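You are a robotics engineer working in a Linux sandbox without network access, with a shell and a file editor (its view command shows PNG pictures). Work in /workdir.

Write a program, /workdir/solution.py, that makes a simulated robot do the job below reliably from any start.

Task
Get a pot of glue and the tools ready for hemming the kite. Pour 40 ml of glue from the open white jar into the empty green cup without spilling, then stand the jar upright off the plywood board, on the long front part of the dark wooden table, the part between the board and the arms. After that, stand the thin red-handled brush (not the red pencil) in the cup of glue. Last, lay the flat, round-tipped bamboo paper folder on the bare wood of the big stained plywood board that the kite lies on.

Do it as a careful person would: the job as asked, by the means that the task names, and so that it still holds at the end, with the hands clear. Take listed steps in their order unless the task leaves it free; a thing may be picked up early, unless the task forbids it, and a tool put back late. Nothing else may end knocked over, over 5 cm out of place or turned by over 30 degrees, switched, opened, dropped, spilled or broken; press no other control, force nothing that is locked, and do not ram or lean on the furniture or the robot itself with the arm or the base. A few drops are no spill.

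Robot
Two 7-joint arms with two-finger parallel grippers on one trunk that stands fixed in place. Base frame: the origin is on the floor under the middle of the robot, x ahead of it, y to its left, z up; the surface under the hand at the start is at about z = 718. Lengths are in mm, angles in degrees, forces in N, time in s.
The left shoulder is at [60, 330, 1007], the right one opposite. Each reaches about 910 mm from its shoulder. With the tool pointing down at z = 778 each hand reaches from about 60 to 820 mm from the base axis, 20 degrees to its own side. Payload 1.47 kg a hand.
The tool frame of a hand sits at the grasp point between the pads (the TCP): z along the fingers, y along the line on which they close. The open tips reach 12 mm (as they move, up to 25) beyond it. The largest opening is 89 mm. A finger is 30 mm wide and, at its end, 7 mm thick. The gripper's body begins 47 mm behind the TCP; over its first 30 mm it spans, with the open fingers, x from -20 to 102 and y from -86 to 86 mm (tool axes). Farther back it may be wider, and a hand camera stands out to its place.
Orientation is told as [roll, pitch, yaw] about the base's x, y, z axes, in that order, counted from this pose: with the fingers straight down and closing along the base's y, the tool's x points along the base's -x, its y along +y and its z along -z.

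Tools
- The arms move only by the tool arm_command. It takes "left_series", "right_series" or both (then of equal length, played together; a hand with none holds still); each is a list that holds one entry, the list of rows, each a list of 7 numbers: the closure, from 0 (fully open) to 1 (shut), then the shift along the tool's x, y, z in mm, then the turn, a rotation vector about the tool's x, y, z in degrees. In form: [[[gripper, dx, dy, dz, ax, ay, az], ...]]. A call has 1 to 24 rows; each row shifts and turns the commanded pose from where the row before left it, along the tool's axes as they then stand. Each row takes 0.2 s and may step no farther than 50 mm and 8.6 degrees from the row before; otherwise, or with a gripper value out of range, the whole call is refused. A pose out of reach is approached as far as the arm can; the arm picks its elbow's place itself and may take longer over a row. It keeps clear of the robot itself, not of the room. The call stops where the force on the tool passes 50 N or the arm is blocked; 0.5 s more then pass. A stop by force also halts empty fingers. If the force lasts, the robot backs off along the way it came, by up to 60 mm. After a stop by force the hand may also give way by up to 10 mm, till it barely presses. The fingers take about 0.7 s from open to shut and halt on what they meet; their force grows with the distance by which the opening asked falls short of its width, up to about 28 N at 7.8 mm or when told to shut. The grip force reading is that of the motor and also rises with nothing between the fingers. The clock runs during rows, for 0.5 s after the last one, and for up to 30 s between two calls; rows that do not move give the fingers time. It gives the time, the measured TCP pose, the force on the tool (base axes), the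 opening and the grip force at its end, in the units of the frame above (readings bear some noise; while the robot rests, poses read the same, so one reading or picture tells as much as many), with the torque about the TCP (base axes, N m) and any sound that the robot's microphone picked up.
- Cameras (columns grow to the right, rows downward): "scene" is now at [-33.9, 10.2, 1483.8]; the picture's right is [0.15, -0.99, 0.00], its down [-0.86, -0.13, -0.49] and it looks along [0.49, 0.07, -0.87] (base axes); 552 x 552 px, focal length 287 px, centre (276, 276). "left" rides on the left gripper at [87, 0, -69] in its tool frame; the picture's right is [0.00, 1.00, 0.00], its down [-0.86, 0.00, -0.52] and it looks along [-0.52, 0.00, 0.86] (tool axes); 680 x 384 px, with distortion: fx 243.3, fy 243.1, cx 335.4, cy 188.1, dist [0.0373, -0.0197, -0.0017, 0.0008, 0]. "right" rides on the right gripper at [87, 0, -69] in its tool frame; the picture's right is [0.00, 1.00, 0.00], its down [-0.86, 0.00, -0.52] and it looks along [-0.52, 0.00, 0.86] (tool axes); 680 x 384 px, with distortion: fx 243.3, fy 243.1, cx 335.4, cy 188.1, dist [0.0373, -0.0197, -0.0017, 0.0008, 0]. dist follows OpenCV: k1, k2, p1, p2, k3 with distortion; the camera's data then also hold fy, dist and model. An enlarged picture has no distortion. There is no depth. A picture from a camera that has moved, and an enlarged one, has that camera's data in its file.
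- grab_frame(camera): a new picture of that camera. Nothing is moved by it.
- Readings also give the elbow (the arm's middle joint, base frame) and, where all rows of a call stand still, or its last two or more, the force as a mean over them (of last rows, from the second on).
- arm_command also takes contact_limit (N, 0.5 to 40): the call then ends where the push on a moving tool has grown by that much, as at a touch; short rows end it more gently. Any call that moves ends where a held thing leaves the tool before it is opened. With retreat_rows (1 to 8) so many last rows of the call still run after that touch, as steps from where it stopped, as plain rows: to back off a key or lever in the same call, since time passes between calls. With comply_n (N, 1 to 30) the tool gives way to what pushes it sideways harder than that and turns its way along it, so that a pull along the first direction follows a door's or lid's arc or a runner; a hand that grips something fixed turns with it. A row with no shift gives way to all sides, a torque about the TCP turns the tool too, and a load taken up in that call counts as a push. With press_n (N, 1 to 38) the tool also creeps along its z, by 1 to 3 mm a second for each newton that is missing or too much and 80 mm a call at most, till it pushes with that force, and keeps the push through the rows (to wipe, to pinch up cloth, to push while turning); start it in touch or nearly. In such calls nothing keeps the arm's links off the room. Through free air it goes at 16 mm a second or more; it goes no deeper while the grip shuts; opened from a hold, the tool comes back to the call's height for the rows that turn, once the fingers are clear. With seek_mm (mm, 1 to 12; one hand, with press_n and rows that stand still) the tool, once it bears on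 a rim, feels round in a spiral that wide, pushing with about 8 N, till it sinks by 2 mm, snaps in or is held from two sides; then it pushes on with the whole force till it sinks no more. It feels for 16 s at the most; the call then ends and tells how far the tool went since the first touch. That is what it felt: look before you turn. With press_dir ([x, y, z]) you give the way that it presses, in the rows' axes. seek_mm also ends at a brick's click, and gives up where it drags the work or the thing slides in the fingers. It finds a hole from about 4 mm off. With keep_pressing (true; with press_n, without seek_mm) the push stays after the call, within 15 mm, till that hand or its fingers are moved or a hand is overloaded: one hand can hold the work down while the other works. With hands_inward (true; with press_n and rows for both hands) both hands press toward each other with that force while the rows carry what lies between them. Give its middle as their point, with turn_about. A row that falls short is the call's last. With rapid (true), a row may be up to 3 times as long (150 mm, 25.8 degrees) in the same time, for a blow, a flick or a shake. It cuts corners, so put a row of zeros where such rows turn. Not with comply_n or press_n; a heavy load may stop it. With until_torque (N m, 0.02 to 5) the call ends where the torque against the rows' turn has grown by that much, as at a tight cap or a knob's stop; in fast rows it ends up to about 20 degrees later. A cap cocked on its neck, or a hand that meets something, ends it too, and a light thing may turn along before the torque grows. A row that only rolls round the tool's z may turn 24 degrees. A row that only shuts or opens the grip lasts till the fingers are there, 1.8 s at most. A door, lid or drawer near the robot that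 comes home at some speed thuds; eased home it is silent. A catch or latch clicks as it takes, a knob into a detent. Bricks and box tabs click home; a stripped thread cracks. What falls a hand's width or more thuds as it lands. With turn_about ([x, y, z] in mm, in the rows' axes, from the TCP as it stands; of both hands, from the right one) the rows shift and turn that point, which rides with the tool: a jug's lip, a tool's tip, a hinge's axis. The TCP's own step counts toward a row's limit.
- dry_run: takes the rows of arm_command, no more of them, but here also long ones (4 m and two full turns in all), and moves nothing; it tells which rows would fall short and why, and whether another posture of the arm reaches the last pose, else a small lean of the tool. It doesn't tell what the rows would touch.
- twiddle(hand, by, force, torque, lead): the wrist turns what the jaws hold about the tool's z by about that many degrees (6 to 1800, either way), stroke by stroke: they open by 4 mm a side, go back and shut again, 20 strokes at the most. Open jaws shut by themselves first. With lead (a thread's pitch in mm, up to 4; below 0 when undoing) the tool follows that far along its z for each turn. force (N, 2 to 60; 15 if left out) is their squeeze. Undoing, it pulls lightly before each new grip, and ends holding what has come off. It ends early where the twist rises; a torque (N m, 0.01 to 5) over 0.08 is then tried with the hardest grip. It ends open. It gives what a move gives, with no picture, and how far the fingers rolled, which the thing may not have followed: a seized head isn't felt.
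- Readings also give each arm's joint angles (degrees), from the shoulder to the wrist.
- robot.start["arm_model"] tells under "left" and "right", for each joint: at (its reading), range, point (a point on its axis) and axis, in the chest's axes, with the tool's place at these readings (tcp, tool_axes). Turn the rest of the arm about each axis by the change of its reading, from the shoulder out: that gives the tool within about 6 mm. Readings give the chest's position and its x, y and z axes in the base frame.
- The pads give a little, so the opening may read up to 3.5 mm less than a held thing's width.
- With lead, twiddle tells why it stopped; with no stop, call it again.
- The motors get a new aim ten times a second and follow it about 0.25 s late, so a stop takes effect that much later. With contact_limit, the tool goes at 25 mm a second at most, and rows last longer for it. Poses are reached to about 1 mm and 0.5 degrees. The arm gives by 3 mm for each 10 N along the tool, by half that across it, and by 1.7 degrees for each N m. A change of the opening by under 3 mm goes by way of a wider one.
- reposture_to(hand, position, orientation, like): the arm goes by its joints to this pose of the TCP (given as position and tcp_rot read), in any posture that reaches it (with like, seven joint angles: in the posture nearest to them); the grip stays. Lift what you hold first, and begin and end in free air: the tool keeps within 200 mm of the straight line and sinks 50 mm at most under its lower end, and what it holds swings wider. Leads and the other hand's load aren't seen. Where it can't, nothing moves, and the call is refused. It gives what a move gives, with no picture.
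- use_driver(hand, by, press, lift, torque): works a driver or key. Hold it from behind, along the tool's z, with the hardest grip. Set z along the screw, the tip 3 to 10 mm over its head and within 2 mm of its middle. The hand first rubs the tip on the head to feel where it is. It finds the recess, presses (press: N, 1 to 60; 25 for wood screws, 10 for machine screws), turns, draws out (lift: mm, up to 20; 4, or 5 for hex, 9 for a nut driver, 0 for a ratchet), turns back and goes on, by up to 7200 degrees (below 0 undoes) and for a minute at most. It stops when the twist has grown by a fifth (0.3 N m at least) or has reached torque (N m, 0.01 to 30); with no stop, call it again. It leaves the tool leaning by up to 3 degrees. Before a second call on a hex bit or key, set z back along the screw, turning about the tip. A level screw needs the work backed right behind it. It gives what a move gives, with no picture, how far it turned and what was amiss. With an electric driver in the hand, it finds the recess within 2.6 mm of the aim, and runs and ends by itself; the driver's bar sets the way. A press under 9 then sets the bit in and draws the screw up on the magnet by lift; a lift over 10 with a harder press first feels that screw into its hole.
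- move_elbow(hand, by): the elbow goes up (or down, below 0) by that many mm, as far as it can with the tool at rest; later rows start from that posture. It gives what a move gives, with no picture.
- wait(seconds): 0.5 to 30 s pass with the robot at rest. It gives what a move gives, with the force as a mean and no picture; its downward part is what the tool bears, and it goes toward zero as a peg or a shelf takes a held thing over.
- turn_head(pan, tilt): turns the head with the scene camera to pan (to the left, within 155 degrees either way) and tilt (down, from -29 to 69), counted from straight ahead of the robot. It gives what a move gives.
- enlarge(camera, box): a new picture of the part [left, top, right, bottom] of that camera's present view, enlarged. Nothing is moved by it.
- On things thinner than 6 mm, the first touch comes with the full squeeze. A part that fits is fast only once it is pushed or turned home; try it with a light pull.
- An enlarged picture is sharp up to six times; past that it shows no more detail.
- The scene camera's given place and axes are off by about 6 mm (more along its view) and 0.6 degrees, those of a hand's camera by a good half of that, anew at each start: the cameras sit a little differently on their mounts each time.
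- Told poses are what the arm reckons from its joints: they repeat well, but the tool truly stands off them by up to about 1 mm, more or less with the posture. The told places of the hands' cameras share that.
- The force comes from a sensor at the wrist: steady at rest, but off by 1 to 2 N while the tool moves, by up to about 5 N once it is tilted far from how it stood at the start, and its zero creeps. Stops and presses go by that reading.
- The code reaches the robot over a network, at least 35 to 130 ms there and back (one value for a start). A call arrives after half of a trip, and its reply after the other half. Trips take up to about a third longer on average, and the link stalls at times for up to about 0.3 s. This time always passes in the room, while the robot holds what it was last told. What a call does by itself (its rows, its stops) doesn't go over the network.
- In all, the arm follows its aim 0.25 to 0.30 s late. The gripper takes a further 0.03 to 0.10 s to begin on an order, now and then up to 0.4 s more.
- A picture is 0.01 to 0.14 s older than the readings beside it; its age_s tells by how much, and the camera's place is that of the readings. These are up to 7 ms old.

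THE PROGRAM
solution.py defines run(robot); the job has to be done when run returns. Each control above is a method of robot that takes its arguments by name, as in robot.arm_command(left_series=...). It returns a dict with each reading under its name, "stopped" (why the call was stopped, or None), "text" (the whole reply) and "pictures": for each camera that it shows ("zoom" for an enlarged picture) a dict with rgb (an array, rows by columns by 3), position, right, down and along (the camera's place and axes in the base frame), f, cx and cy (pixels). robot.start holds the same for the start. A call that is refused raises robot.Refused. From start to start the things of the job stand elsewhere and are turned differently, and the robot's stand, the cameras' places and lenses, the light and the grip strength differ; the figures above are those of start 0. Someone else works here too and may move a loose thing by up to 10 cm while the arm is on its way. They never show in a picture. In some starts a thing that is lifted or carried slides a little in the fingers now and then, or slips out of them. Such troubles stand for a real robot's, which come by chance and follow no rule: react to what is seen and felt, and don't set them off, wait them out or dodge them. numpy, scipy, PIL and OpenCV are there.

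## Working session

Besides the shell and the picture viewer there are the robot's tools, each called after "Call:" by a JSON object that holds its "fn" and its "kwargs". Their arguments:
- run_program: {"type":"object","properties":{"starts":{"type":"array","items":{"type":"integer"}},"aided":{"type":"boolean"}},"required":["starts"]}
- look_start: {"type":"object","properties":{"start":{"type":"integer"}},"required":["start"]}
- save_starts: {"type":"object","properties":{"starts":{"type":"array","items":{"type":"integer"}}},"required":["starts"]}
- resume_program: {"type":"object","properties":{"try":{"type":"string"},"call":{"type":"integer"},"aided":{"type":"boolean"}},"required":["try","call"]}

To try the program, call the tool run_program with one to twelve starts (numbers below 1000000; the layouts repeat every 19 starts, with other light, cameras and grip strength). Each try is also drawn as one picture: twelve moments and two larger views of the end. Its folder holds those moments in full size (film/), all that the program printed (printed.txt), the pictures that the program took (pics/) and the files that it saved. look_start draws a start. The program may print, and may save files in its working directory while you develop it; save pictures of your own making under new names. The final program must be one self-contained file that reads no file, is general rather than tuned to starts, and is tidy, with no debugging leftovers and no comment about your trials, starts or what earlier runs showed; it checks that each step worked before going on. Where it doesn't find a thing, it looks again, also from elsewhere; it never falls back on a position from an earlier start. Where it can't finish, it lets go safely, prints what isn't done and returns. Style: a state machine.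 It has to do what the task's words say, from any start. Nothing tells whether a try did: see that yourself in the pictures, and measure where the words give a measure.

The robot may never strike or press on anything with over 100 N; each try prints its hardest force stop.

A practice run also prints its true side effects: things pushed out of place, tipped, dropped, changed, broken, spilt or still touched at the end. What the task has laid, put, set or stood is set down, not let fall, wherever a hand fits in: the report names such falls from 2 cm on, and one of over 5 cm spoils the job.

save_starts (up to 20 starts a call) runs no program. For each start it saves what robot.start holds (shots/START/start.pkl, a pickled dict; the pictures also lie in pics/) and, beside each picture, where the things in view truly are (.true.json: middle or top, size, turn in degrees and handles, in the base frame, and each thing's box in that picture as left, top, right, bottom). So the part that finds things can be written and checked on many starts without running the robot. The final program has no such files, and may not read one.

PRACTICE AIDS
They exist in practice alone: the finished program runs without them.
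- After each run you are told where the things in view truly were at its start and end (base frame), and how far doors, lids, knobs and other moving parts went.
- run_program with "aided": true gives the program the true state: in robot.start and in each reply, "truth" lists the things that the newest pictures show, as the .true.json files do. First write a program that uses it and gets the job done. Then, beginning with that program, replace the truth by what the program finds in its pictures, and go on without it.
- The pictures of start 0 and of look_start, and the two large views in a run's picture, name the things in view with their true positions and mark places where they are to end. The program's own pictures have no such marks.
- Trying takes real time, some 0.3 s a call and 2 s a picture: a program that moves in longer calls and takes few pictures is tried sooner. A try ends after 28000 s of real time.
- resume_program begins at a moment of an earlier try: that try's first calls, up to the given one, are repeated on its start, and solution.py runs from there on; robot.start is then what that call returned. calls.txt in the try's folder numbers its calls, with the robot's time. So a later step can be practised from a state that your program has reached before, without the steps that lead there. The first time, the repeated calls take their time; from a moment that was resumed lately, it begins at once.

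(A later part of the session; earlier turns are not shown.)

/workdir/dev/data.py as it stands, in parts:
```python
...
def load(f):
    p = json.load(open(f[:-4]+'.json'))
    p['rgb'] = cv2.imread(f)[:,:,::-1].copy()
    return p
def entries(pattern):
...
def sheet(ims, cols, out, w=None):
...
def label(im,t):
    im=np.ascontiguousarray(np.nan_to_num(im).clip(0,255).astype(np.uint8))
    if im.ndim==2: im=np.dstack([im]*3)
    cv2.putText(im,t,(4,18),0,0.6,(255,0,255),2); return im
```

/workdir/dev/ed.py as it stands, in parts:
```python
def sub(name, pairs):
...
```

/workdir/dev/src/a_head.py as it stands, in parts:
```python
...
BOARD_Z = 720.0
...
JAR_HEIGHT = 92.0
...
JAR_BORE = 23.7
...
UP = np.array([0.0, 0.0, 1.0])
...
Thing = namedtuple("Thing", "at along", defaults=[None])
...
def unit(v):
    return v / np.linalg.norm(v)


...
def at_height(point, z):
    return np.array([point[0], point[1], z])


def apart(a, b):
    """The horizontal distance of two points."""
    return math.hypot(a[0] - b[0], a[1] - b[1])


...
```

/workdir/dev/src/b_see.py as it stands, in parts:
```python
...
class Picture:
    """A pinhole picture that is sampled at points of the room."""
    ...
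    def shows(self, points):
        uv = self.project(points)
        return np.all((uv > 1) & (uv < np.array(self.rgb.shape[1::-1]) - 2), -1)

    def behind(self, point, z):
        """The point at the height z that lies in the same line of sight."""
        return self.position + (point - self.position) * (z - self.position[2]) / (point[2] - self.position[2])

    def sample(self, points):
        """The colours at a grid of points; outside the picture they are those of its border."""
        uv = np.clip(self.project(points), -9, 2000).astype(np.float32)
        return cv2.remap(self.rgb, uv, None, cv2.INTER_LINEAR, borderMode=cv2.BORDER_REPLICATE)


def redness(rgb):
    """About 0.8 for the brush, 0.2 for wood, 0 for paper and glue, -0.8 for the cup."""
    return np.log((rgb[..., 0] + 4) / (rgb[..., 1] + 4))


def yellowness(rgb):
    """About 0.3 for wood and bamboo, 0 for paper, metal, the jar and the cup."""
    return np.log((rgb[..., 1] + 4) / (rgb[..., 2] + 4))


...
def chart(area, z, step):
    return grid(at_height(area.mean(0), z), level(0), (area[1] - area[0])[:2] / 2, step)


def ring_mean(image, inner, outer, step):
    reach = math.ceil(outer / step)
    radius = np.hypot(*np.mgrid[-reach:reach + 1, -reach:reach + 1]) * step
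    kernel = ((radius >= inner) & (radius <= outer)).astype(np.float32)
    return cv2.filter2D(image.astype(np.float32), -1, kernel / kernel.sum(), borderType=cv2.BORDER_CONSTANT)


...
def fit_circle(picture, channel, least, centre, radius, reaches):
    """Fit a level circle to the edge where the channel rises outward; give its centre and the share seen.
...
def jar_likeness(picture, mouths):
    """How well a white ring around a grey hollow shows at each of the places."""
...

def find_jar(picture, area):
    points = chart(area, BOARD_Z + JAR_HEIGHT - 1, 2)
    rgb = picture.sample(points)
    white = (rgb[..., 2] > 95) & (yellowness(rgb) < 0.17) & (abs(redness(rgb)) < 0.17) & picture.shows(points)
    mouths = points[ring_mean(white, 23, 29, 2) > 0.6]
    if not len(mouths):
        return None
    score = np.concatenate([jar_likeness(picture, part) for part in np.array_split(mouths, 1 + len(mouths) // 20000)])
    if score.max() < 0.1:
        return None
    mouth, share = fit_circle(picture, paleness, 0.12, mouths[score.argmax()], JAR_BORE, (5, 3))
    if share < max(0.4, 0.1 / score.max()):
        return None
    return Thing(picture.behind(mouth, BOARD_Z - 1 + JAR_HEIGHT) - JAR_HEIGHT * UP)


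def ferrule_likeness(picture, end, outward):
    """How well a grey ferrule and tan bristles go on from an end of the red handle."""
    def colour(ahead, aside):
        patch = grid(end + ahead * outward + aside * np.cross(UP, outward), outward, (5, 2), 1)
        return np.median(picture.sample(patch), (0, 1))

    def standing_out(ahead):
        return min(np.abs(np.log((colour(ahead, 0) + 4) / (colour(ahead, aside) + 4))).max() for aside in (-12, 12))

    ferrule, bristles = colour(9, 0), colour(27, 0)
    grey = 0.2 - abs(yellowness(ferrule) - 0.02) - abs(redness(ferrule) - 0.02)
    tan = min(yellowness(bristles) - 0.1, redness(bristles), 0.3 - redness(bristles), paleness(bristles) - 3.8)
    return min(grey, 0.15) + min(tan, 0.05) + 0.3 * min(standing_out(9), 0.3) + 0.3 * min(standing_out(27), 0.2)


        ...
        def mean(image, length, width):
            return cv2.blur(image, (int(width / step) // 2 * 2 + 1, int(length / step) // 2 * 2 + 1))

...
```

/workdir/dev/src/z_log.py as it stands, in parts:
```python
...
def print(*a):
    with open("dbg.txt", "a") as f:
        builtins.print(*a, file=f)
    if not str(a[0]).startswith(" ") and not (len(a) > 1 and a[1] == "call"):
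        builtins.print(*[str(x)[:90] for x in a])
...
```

```bash
cd /workdir; cp -r dev/src dev/src_v5; cat dev/mk.sh; cat dev/ed.py; cat runs/026_start117/dbg.txt | head -70; cat dev/ev3.py | head -60
```

```text
#!/bin/bash
cd /workdir/dev/src; F="a_head.py b_see.py c_arm.py d_plan.py e_job.py"; for x in "$@"; do F="$F $x.py"; done
python3 - $F <<'PY'
import sys
parts=[open(f).read().strip('\n') for f in sys.argv[1:]]
open('/workdir/solution.py','w').write('\n\n\n'.join(parts)+'\n')
PY
python3 -m py_compile /workdir/solution.py && wc -l /workdir/solution.py; rm -rf /workdir/__pycache__
def sub(name, pairs):
    path='/workdir/dev/src/'+name+'.py'
    s=open(path).read()
    for a,b in pairs:
        if isinstance(a,tuple):
            i=s.index(a[0]); j=s.index(a[1],i+1); s=s[:i]+b+s[j:]
            continue
        assert s.count(a)==1,(path,a,s.count(a))
        s=s.replace(a,b)
    open(path,'w').write(s)
SURVEY call 0 t 0.0 cpu 1 right [64, -31, -25, 117, -13, 92, -138] w 88.8
   glimpse 6 cup [414.   88.9]
   glimpse 7 jar [804.7  25. ]
   glimpse 8 folder [504.9  99.1]
TAKE_JAR call 8 t 7.3 cpu 4 right [-37, 0, -8, 98, 0, 82, -45] w 88.8
   confirm 11 jar [806.2  19.9]
   confirm 15 jar [803.9  16.6]
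TAKE_JAR: the jar does not show where it was
RECOVER call 17 t 19.3 cpu 4 right [10, 63, 9, 70, 100, 39, -132] w 88.8
SURVEY call 19 t 22.8 cpu 4 right [0, 18, 11, 114, 98, 44, -129] w 88.8
   glimpse 24 cup [413.9  88.9]
   glimpse 25 jar [804.7  25. ]
   glimpse 26 folder [504.9  99.1]
TAKE_JAR call 26 t 27.3 cpu 7 right [-36, 1, -9, 98, 0, 82, -45] w 88.8
   confirm 29 jar [806.3  20.4]
   confirm 34 jar [803.2  17.2]
TAKE_JAR: the jar does not show where it was
RECOVER call 36 t 40.7 cpu 7 right [18, 58, 4, 78, 130, 30, -147] w 88.8
SURVEY call 38 t 44.2 cpu 7 right [13, 14, 5, 118, 123, 29, -139] w 88.8
   glimpse 43 cup [413.9  88.9]
   glimpse 44 jar [804.7  25. ]
   glimpse 45 folder [504.9  99.1]
TAKE_JAR call 45 t 49.1 cpu 9 right [-27, 0, -18, 98, 0, 82, -45] w 88.8
   confirm 48 jar [806.6  22.1]
TAKE_JAR: the jar does not show where it was
RECOVER call 52 t 64.8 cpu 13 right [39, 56, -6, 81, -111, 38, 139] w 88.8
SURVEY call 54 t 68.0 cpu 13 right [44, 17, -5, 116, -104, 41, 130] w 88.8
   glimpse 59 cup [413.9  88.9]
   glimpse 60 jar [804.6  25. ]
   glimpse 61 folder [504.9  99.1]
TAKE_JAR call 61 t 73.2 cpu 16 right [-31, 0, -14, 98, 0, 82, -45] w 88.8
   confirm 64 jar [810.5  17.5]
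   confirm 69 jar [810.6  16.1]
   confirm 71 jar [809.7  17.4]
   jar 74 ([53.6, -0.5, -29.1], 28) None
   lens error [ 2.6 -0.  -8.5] 0.5
BRING_JAR call 76 t 97.8 cpu 22 left [13, 66, 5, 62, 98, 37, -124] w 66.0
   jar 77 ([52.7, 1.0, -21.8], 22) None
   jar 80 ([52.1, 2.2, -20.5], 22) None
   confirm 81 cup [409.6  72.1]
   confirm 83 cup [413.2  78.3]
   jar 85 ([50.7, 1.2, -20.0], 22) None
   confirm 86 cup [413.3  78.6]
   level 87 BRING_JAR tilt 61.9 true None ml 0.2 True hold [ 51.    0.  -20.6] 22.0
POUR call 87 t 107.5 cpu 23 left [26, 5, -1, 133, 9, 44, -105] w 65.1
   jar 90 ([51.6, 2.2, -20.3], 22) None
   level 91 POUR tilt 78.5 true None ml 0.0 True hold [ 51.    0.  -20.6] 22.0
POUR call 91 t 110.4 cpu 23 left [32, 4, 1, 134, -16, 43, -80] w 65.1
   jar 93 ([51.5, 2.2, -20.8], 22) None
   level 94 POUR tilt 80.9 true None ml 0.0 True hold [ 51.    0.  -20.6] 22.0
POUR call 94 t 111.8 cpu 23 left [33, 4, 1, 134, -19, 44, -77] w 65.1
   jar 96 ([51.5, 2.2, -20.8], 22) None
   level 97 POUR tilt 83.7 true None ml 0.0 True hold [ 51.    0.  -20.6] 22.0
POUR call 97 t 113.2 cpu 23 left [34, 4, 2, 134, -23, 45, -72] w 65.1
   jar 99 ([50.1, 1.2, -20.2], 22) None
   level 100 POUR tilt 86.3 true None ml 0.0 True hold [ 51.    0.  -20.6] 22.0
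POUR call 100 t 114.6 cpu 23 left [35, 4, 2, 133, -26, 47, -69] w 65.1
   jar 102 ([51.6, 1.2, -20.3], 22) None
   level 103 POUR tilt 88.5 true None ml 0.0 True hold [ 51.    0.  -20.6] 22.0
POUR call 103 t 115.9 cpu 24 left [36, 5, 2, 133, -28, 48, -66] w 65.1
   jar 105 ([51.5, 2.2, -20.8], 22) None
   level 106 POUR tilt 91.2 true None ml 0.0 True hold [ 51.    0.  -20.6] 22.0
POUR call 106 t 117.3 cpu 24 left [36, 5, 3, 132, -32, 49, -63] w 65.1
   jar 108 ([50.1, 1.7, -20.2], 22) None
   level 109 POUR tilt 94.0 true None ml 0.0 True hold [ 51.    0.  -20.6] 22.0
POUR call 109 t 118.7 cpu 24 left [37, 5, 3, 132, -34, 52, -60] w 65.1
   jar 111 ([51.9, 1.7, -21.0], 22) None
   level 112 POUR tilt 94.0 true None ml 0.0 True hold [ 51.    0.  -20.6] 22.0
POUR call 112 t 119.6 cpu 24 left [37, 5, 3, 132, -34, 52, -60] w 65.1
   jar 114 ([49.9, 2.2, -20.7], 22) None
import sys; sys.path.insert(0,'/workdir/dev')
from ev import *
import ev
S=[]
f0=ev.ferrule_likeness
def fl(p,e,o):
    v=f0(p,e,o); S.append((v,e,o)); return v
ev.ferrule_likeness=fl
R={}
for e,kind,area,t in cases('brush'):
    S.clear(); p=Picture(load(e['file'])); r=ev.find_brush(p,area)
    c=np.array(t['centre']); a=level(t['yaw'])
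    right=[v for v,end,o in S if apart(end,c+50*a)<35 and o@a>0.9]; wrong=[v for v,end,o in S if not(apart(end,c+50*a)<35 and o@a>0.9)]
    R.setdefault(kind,[]).append((max(right,default=np.nan),max(wrong,default=np.nan)))
for k,v in R.items():
    v=np.array(v); print(k,len(v),'right',np.sort(v[:,0])[:12].round(2),np.nanmedian(v[:,0]).round(2),'wrong',np.sort(-v[:,1])[:8].round(2)*-1)
# pencil
n=0
for i in range(19):
    for cam in ('scene','left'):
        f=f'/workdir/shots/{i}/pics/000_{cam}.png'
        if not os.path.exists(f): continue
        p=Picture(load(f)); S.clear(); r=ev.find_brush(p,np.array([[400,380,718],[900,800,718.]]))
        if r is not None: print('pencil',i,cam,r.at.round(),[round(v,2) for v,_,_ in S])
```

```bash
cd /workdir; cat dev/ev.py | head -60; cat > /tmp/c1.py <<'EOF'
import sys; sys.path.insert(0,'/workdir/dev')
from data import *
src=''.join(open(f'/workdir/dev/src/{n}.py').read()+'\n' for n in ('a_head','b_see'))
exec(src)
for e in entries('026_start117'):
    for n,area,r in e.get('finds',[]):
        if n=='jar' and e['camera']!='scene':
            picture=Picture(load(e['file'])); area=np.array(area)
            points = chart(area, BOARD_Z + JAR_HEIGHT - 1, 2)
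            rgb = picture.sample(points)
            white = (rgb[..., 2] > 95) & (yellowness(rgb) < 0.17) & (abs(redness(rgb)) < 0.17) & picture.shows(points)
            rm=ring_mean(white, 23, 29, 2)
            mouths = points[rm > 0.6]
            out=[e['n'],r and np.round(r,1),'ringmax',rm.max().round(2),len(mouths), 'cam',picture.position.round()]
            if len(mouths):
                score=jar_likeness(picture,mouths); out+=['score',score.max().round(2),mouths[score.argmax()].round()]
                mouth, share = fit_circle(picture, paleness, 0.12, mouths[score.argmax()], JAR_BORE, (5, 3))
                out+=[mouth.round(1),round(share,2), round(np.linalg.norm(mouth-picture.position)/np.linalg.norm(mouths[score.argmax()]-picture.position),3)]
            print(*out)
EOF
python3 /tmp/c1.py
```

```text
import sys, time; sys.path.insert(0,'/workdir/dev')
from data import *
exec(''.join(open('/workdir/dev/src/'+n+'.py').read() for n in ('a_head','b_see')))
def cases(name, pattern='0[01]*'):
    for e in entries(pattern):
        t=e['truth'][name]
        if not t or e['held']==name or (name=='brush' and e['done']>2): continue
        if e['file'].endswith('scene.png'): continue
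        c=np.array(t['centre'],float)
        if e['camera']=='scene':
            if e['state']!='SURVEY': continue
            if e['k']==1 or (e['k']>1 and json.load(open(e['file'][:-4]+'.json'))['f']<700): yield e,'over',WORK_AREA,t; continue
            p=json.load(open(e['file'][:-4]+'.json')); d=c-p['position']
            uv=np.array([p['cx']+p['f']*(d@p['right'])/(d@p['along']),p['cy']+p['f']*(d@p['down'])/(d@p['along'])])
            if np.abs(uv-276).max()<120: yield e,'zoom',square_around(c+[13,-7,0],130),t
        else:
            st=e['state']
            if (name,st) in (('jar','TAKE_JAR'),('brush','TAKE_BRUSH'),('folder','TAKE_FOLDER')) and not e['held'] or name=='cup' and (st=='POUR' and e['k']>0 or st=='STAND_BRUSH' and e['k']==0 and e['run']>'010'):
                yield e,'hand',square_around(c+[13,-7,0],150),t
if __name__=='__main__':
  for name in sys.argv[1:]:
    R={}; bad=[]; T=0; seen=set()
    for e,kind,area,t in cases(name):
        key=(e['run'],kind,tuple(t['centre']),e['done']>2 if name=='cup' else 0)
        if kind!='hand' and key in seen: continue
        seen.add(key)
        p=Picture(load(e['file'])); t0=time.time(); r=FINDERS[name](p,area); T=max(T,time.time()-t0)
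        if r is None: R.setdefault(kind,[]).append([np.nan]*3); bad.append((e['run'],e['n'],kind,None)); continue
        d=r.at[:2]-t['centre'][:2]; a=0
        if r.along is not None:
            a=wrap(heading_of(r.along)-t['yaw']); 
            if name=='folder': a=wrap(2*a)/2
        R.setdefault(kind,[]).append([*d,a])
        if np.hypot(*d)>(9 if kind=='hand' else 35) or abs(a)>5: bad.append((e['run'],e['n'],kind,d.round().tolist(),round(a)))
    for k,v in R.items():
        v=np.array(v); print(name,k,len(v),'miss',np.isnan(v[:,0]).sum(),'med',np.nanmedian(v,0).round(1),'q90',np.nanquantile(abs(v),.9,axis=0).round(1))
    print(' T',round(T,2),bad[:14])
11 [806.2  19.9 719. ] ringmax 1.0 2239 cam [ 706. -148. 1064.] score 0.48 [807.  19. 811.] [809.2  25.  803.3] 0.94 1.031
15 [803.9  16.6 719. ] ringmax 0.78 201 cam [753. -74. 893.] score 0.2 [804.  14. 811.] [809.3  26.1 802.4] 0.89 1.12
17 None ringmax 0.72 187 cam [766. -51. 879.] score -0.02 [804.  15. 811.] [808.9  25.9 801.9] 0.91 1.149
29 [806.3  20.4 719. ] ringmax 1.0 3816 cam [ 665. -117. 1065.] score 0.47 [805.  19. 811.] [810.8  24.8 802.9] 0.92 1.036
34 [803.2  17.2 719. ] ringmax 0.76 348 cam [730. -56. 892.] score 0.22 [800.  16. 811.] [811.6  25.6 801.7] 0.89 1.133
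36 None ringmax 0.79 213 cam [748. -38. 881.] score 0.07 [805.  15. 811.] [811.2  25.8 802.3] 0.92 1.138
48 [806.6  22.1 719. ] ringmax 1.0 6722 cam [ 605.   41. 1065.] score 0.44 [805.  23. 811.] [815.   21.3 800.4] 0.96 1.046
52 None ringmax 1.0 1383 cam [699.  32. 892.] score 0.03 [801.  26. 811.] [799.7  24.3 810.3] 0.49 0.999
64 [810.5  17.5 719. ] ringmax 1.0 8664 cam [ 654.  162. 1066.] score 0.47 [811.  17. 811.] [807.3  20.5 816.3] 1.0 0.979
69 [810.6  16.1 719. ] ringmax 1.0 2739 cam [750. 112. 893.] score 0.44 [810.  16. 811.] [806.6  22.4 816.4] 0.93 0.932
71 [809.7  17.4 719. ] ringmax 1.0 2445 cam [766.  84. 881.] score 0.37 [807.  14. 811.] [806.   23.  816.9] 0.96 0.908
156 None ringmax 0.03 0 cam [ 622. -340. 1028.]
183 None ringmax 0.42 0 cam [ 710. -184. 1028.]
217 None ringmax 0.35 0 cam [ 532.  204. 1027.]
238 None ringmax 0.39 0 cam [ 581.   97. 1027.]
```

```bash
cd /workdir; python3 - <<'EOF'
import sys; sys.path.insert(0,'dev')
from ed import sub
sub('b_see',[(('def find_jar(picture, area):','def ferrule_likeness'),'''def find_mouth(picture, points):
    """The middle of the jar's mouth near one of a chart's points, or None."""
    rgb = picture.sample(points)
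    white = (rgb[..., 2] > 95) & (yellowness(rgb) < 0.17) & (abs(redness(rgb)) < 0.17) & picture.shows(points)
    mouths = points[ring_mean(white, 23, 29, 2) > 0.6]
    if not len(mouths):
        return None
    score = np.concatenate([jar_likeness(picture, part) for part in np.array_split(mouths, 1 + len(mouths) // 20000)])
    if score.max() < 0.1:
        return None
    mouth, share = fit_circle(picture, paleness, 0.12, mouths[score.argmax()], JAR_BORE, (5, 3))
    return mouth if share >= max(0.4, 0.1 / score.max()) else None


def find_jar(picture, area):
    """The jar by its mouth; from close by, the camera's error may make that seem higher or lower than it is."""
    top = BOARD_Z - 1 + JAR_HEIGHT
    for offset in (0, -7, 7) if picture.position[2] < top + 150 else (0,):
        mouth = find_mouth(picture, chart(area, top + offset, 2))
        if mouth is not None:
            return Thing(picture.behind(mouth, top) - JAR_HEIGHT * UP)
    return None


''')])
EOF
cat > /tmp/c2.py <<'EOF'
import sys; sys.path.insert(0,'/workdir/dev')
from data import *
src=''.join(open(f'/workdir/dev/src/{n}.py').read()+'\n' for n in ('a_head','b_see'))
exec(src)
E=[]
for e in entries('0[12]*'):
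    for n,area,r in e.get('finds',[]):
        if n=='jar' and e['camera']!='scene' and e['state']=='TAKE_JAR':
            picture=Picture(load(e['file'])); area=np.array(area)
            t=find_jar(picture,area)
            if (t is None)!=(r is None) or (t is not None and apart(t.at,r)>1): print(e['run'],e['n'],r,t)
            if t is None: print('none',e['run'],e['n'],e['truth']['jar'] and e['truth']['jar']['centre'],area.mean(0).round(), picture.position.round())
            if t is not None and e['truth']['jar'] and picture.position[2]<900:
                top=811
                m=next(m for m in (find_mouth(picture,chart(area,top+o,2)) for o in (0,-7,7)) if m is not None)
                c=np.array(e['truth']['jar']['centre']); a=unit(at_height(c-picture.position,0))
                E.append([(t.at-c)@a,(m-c)@a,(t.at-c)@np.cross(UP,a),m[2]-top])
E=np.array(E); print(len(E)); print(E.mean(0).round(1),E.std(0).round(1),abs(E).max(0).round(1))
EOF
time python3 /tmp/c2.py
```

```text
021_start5 17 None Thing(at=array([822.06164306, -54.29264605, 719.        ]), along=None)
026_start117 17 None Thing(at=array([803.81781859,  16.80449211, 719.        ]), along=None)
026_start117 36 None Thing(at=array([804.29594019,  18.82597483, 719.        ]), along=None)
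026_start117 52 None Thing(at=array([802.3540517 ,  22.62416175, 719.        ]), along=None)
128
[3.  0.3 0.4 2.2] [3.7 3.1 2.1 3.7] [14.7 12.9  8.3 11.8]
real	0m8.599s
user	0m8.194s
sys	0m0.400s
```

```bash
cd /workdir; for d in runs/024* runs/026*; do echo -n "$(basename $d): "; grep "level " $d/dbg.txt | grep -v "All done" | awk '{for(i=1;i<=NF;i++) if($i=="ml") printf "%s%s%s ", substr($3,1,1), $(i+1), ($(i+2)=="True"?"":"?")}'; echo; done
```

```text
024_start100: B0.0 P0.0 P0.3 P0.0 P0.0 P0.0 P11.3 P8.5 P23.1 P25.9 P35.1 C42.7 
024_start101: B0.0 P0.0 P0.3 P7.6 P7.6 P11.3 P12.6 P13.1 P10.1 P21.6 P29.0 C41.7 
024_start102: B0.0 P0.0 P0.0 P0.0 P0.0 P0.0 P2.5 P8.6 P24.6 P32.9 P36.8 C39.7 
024_start103: B0.0 P0.0 P0.0 P0.0 P3.7 P3.2 P6.8 P22.2 P23.9 P28.8 P30.0 C38.5 
024_start104: B0.0 P0.0 P0.0 P6.8 P9.9 P14.7 P14.0 P22.1 P26.8 P32.7 P33.8 C42.1 
024_start105: B0.0 P0.0 P0.0 P0.0 P0.0 P0.0 P0.0 P13.1 P21.3 P24.7 P31.1 C40.9 
024_start106: B0.0 P0.0 P0.0 P0.0 P0.0 P0.0 P6.3 P5.6 P20.0 P14.6 P22.7 C40.2 
024_start107: B0.0 P0.0 P4.7 P9.6 P3.3 P8.5 P18.0 P28.9 P29.5 P22.5 P21.8 C48.5 
024_start108: B0.0 P0.0 B0.0 P0.0 P0.0 P10.0 P14.8 P17.4 P19.7 P20.8 P25.6 P33.2 P36.1 C42.7 
024_start109: B0.0 P0.0 P0.0 P0.0 P11.9 P17.1 P21.5 P21.0 P25.1 P27.7 P30.6 C40.1 
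026_start110: B0.0 P0.0 P0.0 P0.0 P0.0 P0.0 P0.0 P14.0 P24.3 P31.2 P33.6 C43.5 
026_start111: B0.0 P0.0 P0.0 P0.0 P0.0 P0.0 P3.4 P14.8 P22.1 P27.4 P29.9 C36.7 
026_start112: B0.2 P0.0 P0.0 P0.0 P0.0 P0.0 P0.0 P0.0 P0.6 P6.7 P12.5 P29.3 P30.7 P37.2 C43.3 
026_start113: B0.0 P0.0 P0.0 P0.0 P0.0 P0.0 P0.0 P3.1 P11.2 P24.7 P29.1 P37.8 P28.2 C43.7 
026_start114: B0.0 P0.1 P0.0 P7.2 P7.4 P13.6 P18.2 P26.7 P30.4 P31.7 P37.7 P38.5 P38.2 P39.3 C39.2 
026_start115: B0.0 P0.0 P0.0 P0.0 P7.1 P7.1 P11.2 P17.3 P21.1 P26.9 P28.2 P34.0 C39.5 
026_start116: B0.2 P0.0 P0.0 P0.0 P0.0 P0.0 P0.0 P0.0 P8.5 P25.9 P35.7 C44.8 
026_start117: B0.2 P0.0 P0.0 P0.0 P0.0 P0.0 P0.0 P0.0 P0.0 P3.5 P3.3 P16.9 P15.9 P21.0 P33.7 C44.4 
026_start118: B0.0 P0.0 P0.0 P0.0 P0.0? P76.9 C21.3 P20.2 P21.6 P18.3 P19.4 P19.4 P24.5 P33.0 P37.7 P43.3 P48.8 C53.2 
026_start126: B0.0 P0.0 P0.0 P4.9 P0.0 P0.0 P7.8 P12.8 P26.8 P30.4 P36.6 P38.9 C42.1 
026_start127: B0.0 P0.0 P5.4 P7.3 P11.6 P14.0 P20.8 P22.3 P23.6 P24.1 P27.7 P36.4 C39.7 
026_start128: B0.8 P0.0 P0.0 P0.8 P0.2 P0.7 P3.6 P0.0 P5.2 P10.2 P23.7 P23.6 P28.0 P35.7 C43.0 
```

```bash
cd /workdir; grep -n -A12 "^STAND_BRUSH call" runs/026_start112/dbg.txt | head -90; grep -n -B3 -A25 "^BRING_BRUSH call" runs/026_start127/dbg.txt | head -70
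```

```text
77:STAND_BRUSH call 117 t 113.9 cpu 11 right [-32, 48, 56, 91, 0, 69, -106] w 6.8
78-   brush 118 [-137.4    0.    23.1] 0.3
79-   brush 120 [-136.2    0.    24.3] 0.8
80-   stop 121 arm_command stopped in row 16 (right hand): the force on the tool changed by as much as [475.1, 39.0, 861.5] [-0.2, 0.5, 1.7]
81-STAND_BRUSH: the right arm was stopped: stopped in row 16 (right hand): the force on the tool changed by as much as was asked; the commanded pose now lies on the row's line, as far along as the tool got
82-RECOVER call 121 t 122.3 cpu 11 right [-28, 58, 62, 104, 17, 55, -111] w 6.8
83-   glimpse 126 cup [490.5  16.1]
84-BRING_BRUSH call 126 t 126.0 cpu 11 right [-59, 45, 71, 107, 17, 81, -114] w 6.8
85-   brush 127 [-136.4    0.    23.1] 0.3
86-   confirm 130 cup [490.9  16.5]
87-   head [-4.9  7.2  0. ]
88:STAND_BRUSH call 131 t 131.7 cpu 11 right [-46, 38, 64, 113, 8, 52, -100] w 6.8
89-   brush 132 [-136.4    0.    23.1] 0.3
90-   brush 134 [-135.5    0.    22.5] 0.0
91-   stop 135 arm_command stopped in row 16 (right hand): the force on the tool changed by as much as [483.6, 39.6, 862.2] [-0.2, -0.1, 1.1]
92-STAND_BRUSH: the right arm was stopped: stopped in row 16 (right hand): the force on the tool changed by as much as was asked; the commanded pose now lies on the row's line, as far along as the tool got
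93-RECOVER call 135 t 140.2 cpu 11 right [-35, 57, 67, 116, 23, 37, -110] w 6.8
94-   glimpse 140 cup [490.6  15.5]
95-BRING_BRUSH call 140 t 143.9 cpu 11 right [-71, 46, 79, 119, 20, 66, -110] w 6.8
96-   brush 141 [-136.5    0.    22.5] -0.0
97-   confirm 144 cup [490.4  15.7]
98-   head [-4.9  7.4  0. ]
99:STAND_BRUSH call 145 t 149.8 cpu 11 right [-47, 40, 66, 113, 5, 52, -98] w 6.8
100-   brush 146 [-137.4    0.    23.1] 0.3
101-   brush 148 [-136.4    0.    23.1] 0.3
102-   stop 149 arm_command stopped in row 16 (right hand): the force on the tool changed by as much as [481.2, 40.5, 862.3] [-0.1, 0.4, 1.2]
103-STAND_BRUSH: the right arm was stopped: stopped in row 16 (right hand): the force on the tool changed by as much as was asked; the commanded pose now lies on the row's line, as far along as the tool got
104-RECOVER call 149 t 158.2 cpu 11 right [-36, 59, 68, 116, 19, 36, -108] w 6.8
105-   glimpse 154 cup [490.6  15.2]
106-BRING_BRUSH call 154 t 161.8 cpu 12 right [-72, 48, 81, 120, 17, 64, -108] w 6.8
107-   brush 155 [-137.7    0.    21.3] -0.5
108-   confirm 158 cup [490.2  15.2]
109-   head [-5.   7.6  0. ]
110:STAND_BRUSH call 159 t 167.6 cpu 12 right [-48, 42, 67, 113, 3, 52, -97] w 6.8
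111-   brush 160 [-138.6    0.    21.9] -0.3
112-   brush 162 [-137.4    0.    23.1] 0.3
113-   stop 163 arm_command stopped in row 16 (right hand): the force on the tool changed by as much as [482.0, 39.4, 863.1] [0.0, 0.1, 0.9]
114-STAND_BRUSH: the right arm was stopped: stopped in row 16 (right hand): the force on the tool changed by as much as was asked; the commanded pose now lies on the row's line, as far along as the tool got
115-RECOVER call 163 t 176.0 cpu 12 right [-37, 60, 70, 117, 16, 35, -106] w 6.8
116-   glimpse 168 cup [491.2  14.6]
117-BRING_BRUSH call 168 t 179.6 cpu 12 right [-72, 51, 82, 120, 15, 64, -106] w 6.8
118-   brush 169 [-138.7    0.    21.3] -0.5
119-   confirm 172 cup [490.8  13.8]
120-   head [-5.2  6.9  0. ]
121:STAND_BRUSH call 173 t 185.4 cpu 12 right [-49, 43, 68, 113, 1, 52, -95] w 6.8
122-   brush 174 [-138.5    0.    22.5] -0.0
123-   brush 176 [-137.5    0.    22.5] -0.0
124-   stop 177 arm_command stopped in row 16 (right hand): the force on the tool changed by as much as [482.9, 39.1, 863.7] [-0.8, 0.2, 1.4]
125-STAND_BRUSH: the right arm was stopped: stopped in row 16 (right hand): the force on the tool changed by as much as was asked; the commanded pose now lies on the row's line, as far along as the tool got
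126-RECOVER call 177 t 193.8 cpu 12 right [-38, 62, 70, 117, 14, 35, -104] w 6.8
127-PUT_BACK call 178 t 195.2 cpu 12 right [-43, 54, 80, 116, 17, 41, -96] w 6.8
128-   stop 184 arm_command stopped in row 4 (right hand): the force on the tool changed by as much as  [643.2, -150.3, 746.3] [0.0, -0.5, 0.0]
129-RECOVER call 185 t 215.2 cpu 12 right [-1, 46, 22, 92, -21, 47, 106] w 36.9
130-SURVEY call 187 t 218.4 cpu 12 right [-2, 31, 27, 80, -13, 73, 102] w 36.9
131-   glimpse 192 cup [491.4  12.5]
132-   glimpse 193 jar [351.5 219. ]
133-   glimpse 195 brush [628.2 -92.3]
--
143:STAND_BRUSH call 215 t 254.4 cpu 16 right [-46, 37, 63, 113, 10, 53, -101] w 6.8
144-   brush 216 [-136.7    0.    21.3] -0.5
145-   brush 218 [-135.5    0.    22.5] -0.0
146-   stop 219 arm_command stopped in row 16 (right hand): the force on the tool changed by as much as [483.5, 37.8, 861.3] [-0.4, 0.0, 1.0]
147-STAND_BRUSH: the right arm was stopped: stopped in row 16 (right hand): the force on the tool changed by as much as was asked; the commanded pose now lies on the row's line, as far along as the tool got
148-RECOVER call 219 t 262.8 cpu 16 right [-35, 56, 66, 116, 25, 37, -111] w 6.8
149-   glimpse 224 cup [492.   12.8]
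150-BRING_BRUSH call 224 t 266.6 cpu 16 right [-71, 44, 78, 119, 22, 66, -111] w 6.8
151-   brush 225 [-136.5    0.    22.5] 0.0
152-   confirm 228 cup [492.   12.6]
153-   head [-4.7  7.4  0. ]
154:STAND_BRUSH call 229 t 272.4 cpu 16 right [-46, 39, 65, 113, 6, 52, -99] w 6.8
155-   brush 230 [-136.6    0.    21.9] -0.3
156-   brush 232 [-135.4    0.    23.1] 0.3
157-   stop 233 arm_command stopped in row 16 (right hand): the force on the tool changed by as much as [483.9, 37.8, 860.9] [-0.3, 0.6, 1.4]
158-STAND_BRUSH: the right arm was stopped: stopped in row 16 (right hand): the force on the tool changed by as much as was asked; the commanded pose now lies on the row's line, as far along as the tool got
159-RECOVER call 233 t 280.9 cpu 16 right [-36, 58, 68, 116, 21, 36, -109] w 6.8
160-   glimpse 238 cup [492.1  11.3]
161-BRING_BRUSH call 238 t 284.5 cpu 16 right [-71, 47, 80, 119, 19, 65, -109] w 6.8
162-   brush 239 [-136.7    0.    21.3] -0.5
163-   confirm 242 cup [491.8  11.3]
164-   head [-4.9  7.4  0. ]
165:STAND_BRUSH call 243 t 290.3 cpu 16 right [-48, 41, 66, 113, 4, 52, -98] w 6.8
166-   brush 244 [-136.7    0.    21.3] -0.5
167-   brush 246 [-135.6    0.    21.9] -0.3
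168-   stop 247 arm_command stopped in row 16 (right hand): the force on the tool changed by as much as [484.0, 36.2, 861.2] [-0.5, 0.2, 1.3]
169-STAND_BRUSH: the right arm was stopped: stopped in row 16 (right hand): the force on the tool changed by as much as was asked; the commanded pose now lies on the row's line, as far along as the tool got
170-RECOVER call 247 t 298.8 cpu 16 right [-37, 60, 69, 117, 18, 35, -107] w 6.8
171-   glimpse 252 cup [492.1  11.3]
172-BRING_BRUSH call 252 t 302.4 cpu 16 right [-73, 50, 81, 120, 16, 64, -106] w 6.8
173-   brush 253 [-136.8    0.    20.1] -1.0
174-   confirm 256 cup [491.6  11.6]
73-   confirm 111 brush [ 639.9 -145.9]
74-   confirm 115 brush [ 639.  -147.1]
75-   stop 117 arm_command stopped in row 12 (right hand): the force on the tool changed by as much as [629.7, -97.3, 745.0] [0.0, -0.1, 0.4]
76:BRING_BRUSH call 121 t 118.2 cpu 12 right [20, 40, 3, 90, -2, 50, -78] w 6.8
77-   brush 122 [-140.3    0.    23.7] 0.5
78-   stop 124 arm_command stopped in row 14 (right hand): the held thing left the tool; the commanded [562.6, -196.7, 819.2] [0.6, -0.7, 0.9]
79-    124 heard: thud
80-BRING_BRUSH: the right arm was stopped: stopped in row 14 (right hand): the held thing left the tool; the commanded pose is now the measured one
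81-RECOVER call 124 t 121.7 cpu 13 right [2, 21, 10, 116, 12, 44, -101] w 0.0
82-SURVEY call 126 t 124.5 cpu 13 right [0, 10, 10, 107, 11, 64, -98] w 0.0
83-   glimpse 131 cup [521.8 -24.7]
84-   glimpse 132 jar [324.5 155. ]
85-   glimpse 133 brush None
86-SURVEY: the brush was not found
87-RECOVER call 158 t 166.9 cpu 14 right [-39, 0, -6, 98, 0, 81, -45] w 0.0
88-SURVEY call 158 t 166.9 cpu 14 right [-39, 0, -6, 98, 0, 81, -45] w 0.0
89-   glimpse 162 cup [521.8 -24.7]
90-   glimpse 163 jar [324.6 155.1]
91-   glimpse 164 brush None
92-SURVEY: the brush was not found
93-RECOVER call 189 t 208.7 cpu 15 right [-42, 0, -3, 98, 0, 82, -45] w 0.0
94-SURVEY call 189 t 208.7 cpu 15 right [-42, 0, -3, 98, 0, 82, -45] w 0.0
95-   glimpse 193 cup [521.8 -24.6]
96-   glimpse 194 jar [324.6 155.1]
97-   glimpse 195 brush None
98-SURVEY: the brush was not found
99-GIVE_UP call 220 t 250.0 cpu 17 right [-37, 0, -8, 98, 0, 82, -45] w 0.0
100-Not done: stand the brush in the cup; lay the folder on the board
101-END t 250.0
```

```bash
cd /workdir; cat > /tmp/c3.py <<'EOF'
import sys; sys.path.insert(0,'/workdir/dev')
from data import *
src=''.join(open(f'/workdir/dev/src/{n}.py').read()+'\n' for n in ('a_head','b_see'))
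exec(src)
ims=[]
for run in ('026_start127','026_start112','026_start110','024_start103'):
    es=[e for e in entries(run) if e['camera']=='scene' and e['state']=='SURVEY' and e['done']==2 and e['k']==1]
    e=es[0]; p=Picture(load(e['file']))
    area=np.array([[180,-760,718.],[1000,460,718.]])
    pts=chart(area,719,2)
    im=p.sample(pts)[::-1,::-1]
    im=np.ascontiguousarray(255*(im/255)**0.7).astype(np.uint8)
    for x in range(200,1001,100): cv2.putText(im,str(x),(0,int((1000-x)/2)+4),0,0.4,(255,255,0),1); cv2.line(im,(30,int((1000-x)/2)),(40,int((1000-x)/2)),(255,255,0))
    for y in range(-700,401,100): cv2.putText(im,str(y),(int((460-y)/2)-12,405),0,0.35,(255,255,0),1)
    ims.append(label(im,run))
sheet(ims,2,'/tmp/map.png')
EOF
python3 /tmp/c3.py; ls runs/026_start127 runs/026_start127/film
```

```text
runs/026_start127:
calls.txt
dbg.txt
film
film.png
log.json
pics
printed.txt
solution.py

runs/026_start127/film:
00_0s.png
01_12s.png
02_36s.png
03_53s.png
04_69s.png
05_90s.png
06_106s.png
07_137s.png
08_164s.png
09_188s.png
10_223s.png
11_250s.png
```

View /tmp/map.png

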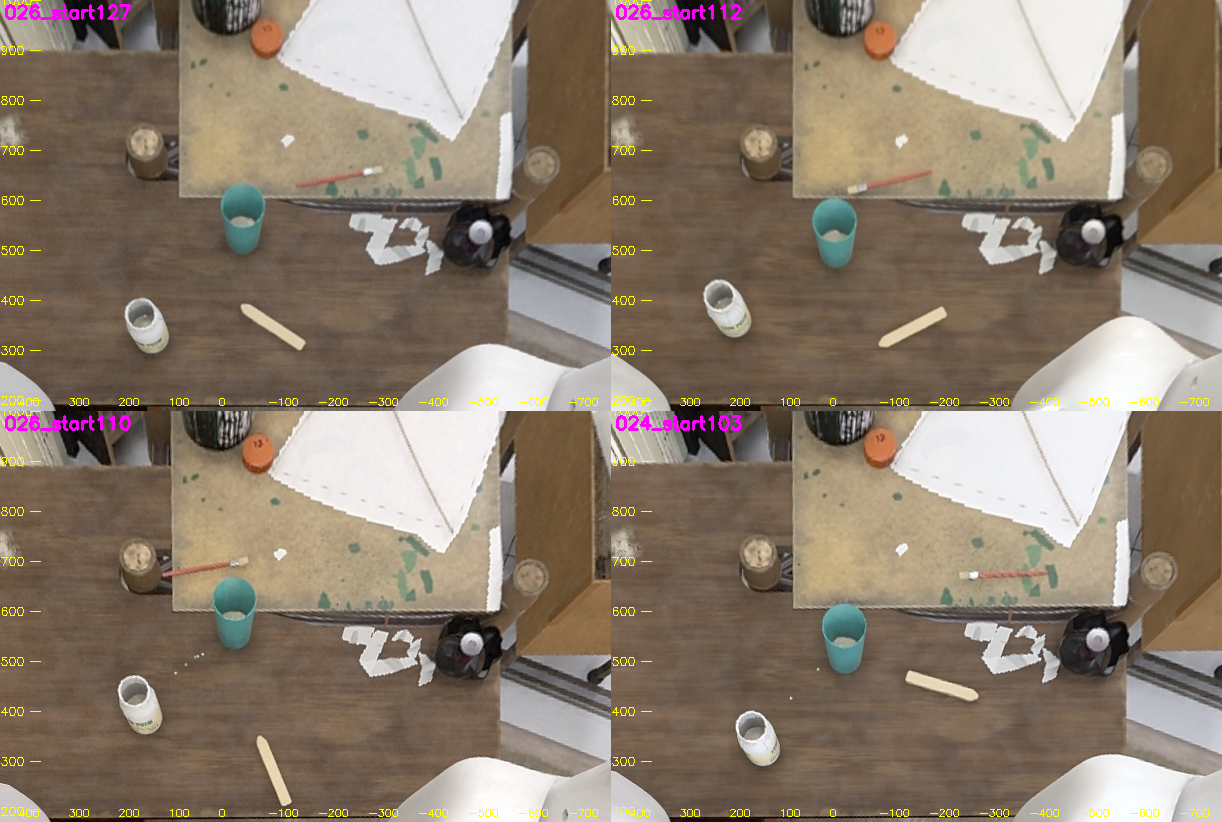

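```bash
cd /workdir; cat dev/t5.py; cat dev/base.py | head -40
```

```text
import pickle, time, types, sys
sys.path.insert(0,'/workdir/dev')
from kin import truth
from data import *
exec(''.join(open('/workdir/dev/src/'+n+'.py').read() for n in ('a_head','b_see','c_arm','d_plan')))
def fi(g):
    t=time.time(); r=next(filter(None,g),None); return r, round(time.time()-t,1)
SURF={}
for e in entries('010*'):
    if e['camera']=='scene' and e['state']=='SURVEY' and e['k']==1 and e['done']==3: SURF.setdefault(e['truth']['board']['top'][1],e)
SURF={k:Surfaces(Picture(load(e['file']))) for k,e in SURF.items()}
what=sys.argv[1]; rng=np.random.default_rng(int(sys.argv[2])); N=int(sys.argv[3]); nb=0; TT=[]
for n in range(N):
    i=rng.integers(19)
    robot=types.SimpleNamespace(start=pickle.load(open(f'/workdir/shots/{i}/start.pkl','rb')))
    L=Link(robot); arms=[Arm(L,n) for n in ('right','left')]
    T=truth(i); yb=T['plywood work board']['top'][1]; S=SURF[yb]
    def th(n): return Thing(at_height(T[n]['centre'],719 if 'jar' in n else 718), level(T[n]['yaw']))
    jar,cup,br,fo=map(th,('glue jar','rinse cup','glue brush','bamboo paper folder'))
    cols=[(*cup.at[:2],CUP_RIM,803)]+S.columns()
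    def moved(t,R,A):
        while True:
            m=Thing(t.at+rng.uniform(.4,1)*R*level(rng.uniform(0,360)),level(heading_of(t.along)+rng.uniform(-A,A)))
            pts=m.at+np.linspace(-80,80,9)[:,None]*m.along*(what!='jar')
            C=np.array(cols)
            if (np.linalg.norm(pts[:,None,:2]-C[:,:2],axis=2)-C[:,2]).min()>(8 if what!='jar' else 45) and pts[:,0].min()>200 and pts[:,1].min()>yb-310: return m
    R,A=float(sys.argv[4]),float(sys.argv[5])
    if what!='jar': cols.append((min(cup.at[0]-80,480),cup.at[1]+230,JAR_RADIUS,812))
    if what=='brush':
        t=moved(br,R,A); app=lambda a:handle_approaches(a,t,38); op=38; on=lambda a,q,gr:brush_routes(a,q,gr,brush_hold(gr),cup,fo,cols)
    elif what=='folder':
        lean=level(arms[0].bearing(cup.at)+70); t=moved(fo,R,A); cols+=[(*(cup.at + o * lean)[:2], 0.3 * o, TABLE_Z + 50 + 1.25 * o) for o in (40, 60, 80)]
        pl=S.places_on_board(); app=lambda a:middle_approaches(a,t,50); op=50; on=lambda a,q,gr:board_routes(a,q,gr,middle_hold(gr,t),pl,cols)
    else:
        t=moved(jar,R,A); app=lambda a:jar_approaches(a,t); op=89; on=lambda a,q,st:pour_routes(a,q,st,JAR_HOLD,cup,cols)
    r,tt=fi(take_routes(arms,[None]*2,app,op,cols,on)); TT.append(tt)
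    if r is None and what=='brush':
        pl=S.places_on_board(); app=lambda a:middle_approaches(a,t,38); on=lambda a,q,gr:board_routes(a,q,gr,middle_hold(gr,t),pl,cols)
        r,tt=fi(take_routes(arms,[None]*2,app,op,cols,on)); print('(reloc',r is not None,tt,end=') ')
    if r:
        st=shifted(r.poses[-1],42*UP); c=next(filter(None,on(r.arm,r.last_posture,st)))
        posts=[(685,yb+380,42,760),(650,yb-400,42,760)]
        sp=hand_spheres(op)
        if what!='jar': sp=np.vstack([sp,rod_spheres([-140 if what=='brush' else -75,0,22],[40 if what=='brush' else 75,0,22],8)])
        else: sp=jar_spheres(JAR_HOLD)
        g1,g2=clearance(r.poses,hand_spheres(op),posts),clearance(c.poses[:10],sp,posts)
        if min(g1,g2)<12: print('POST',i,yb,r.arm.name,t.at[:2].round(),round(g1),round(g2))
    if r is None:
        nb+=1; why=[]
        for a in arms:
            for poses in app(a):
                g=clearance(poses,hand_spheres(op),cols); why.append(f'{g:.0f}' if g<=4 else 'P' if a.posture(poses[0]) is None else 'K' if not route(a,poses,cols) else 'O')
            why.append('/')
        print(i,'yb',yb,'at',t.at[:2].round(),round(heading_of(t.along)),'cup',cup.at[:2],''.join(w if len(w)==1 and not w.isdigit() else 'c' for w in why),tt)
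print(what,'bad',nb,'of',N,'time q50/90/max',np.quantile(TT,[.5,.9,1]))
import math
import numpy as np
import cv2
from scipy.spatial.transform import Rotation as Rot

R_DOWN = np.diag([-1.0, 1.0, -1.0])
UP = np.array([0.0, 0.0, 1.0])

def rpy_to_R(rpy):
    return Rot.from_euler('xyz', rpy, degrees=True).as_matrix() @ R_DOWN

def R_to_rpy(R):
    return Rot.from_matrix(R @ R_DOWN).as_euler('xyz', degrees=True)

def rot(axis, deg):
    axis = np.asarray(axis, float)
    return Rot.from_rotvec(axis / np.linalg.norm(axis) * math.radians(deg)).as_matrix()

def tool_R(heading, dip, cam_up=True):
    h = np.array([math.cos(math.radians(heading)), math.sin(math.radians(heading)), 0])
    z = h * math.cos(math.radians(dip)) - UP * math.sin(math.radians(dip))
    x = h * math.sin(math.radians(dip)) + UP * math.cos(math.radians(dip))
    if not cam_up:
        x = -x
    return np.column_stack([x, np.cross(z, x), z])

class Bot:
    def __init__(s, robot):
        s.r = robot
        s.last = robot.start
        s.grip = {'left': 0.0, 'right': 0.0}
    def pose(s, h):
        return np.array(s.last[h + '_position'], float), rpy_to_R(s.last[h + '_tcp_rot'])
    def rows(s, p0, R0, p1, R1, g, step=40, turn=8.0):
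        rv = Rot.from_matrix(R0.T @ R1).as_rotvec()
        n = max(1, int(math.ceil(max(np.linalg.norm(p1 - p0) / step, math.degrees(np.linalg.norm(rv)) / turn))))
        out = []
        R = R0
        for i in range(n):
            d = R.T @ ((p1 - p0) / n)
```

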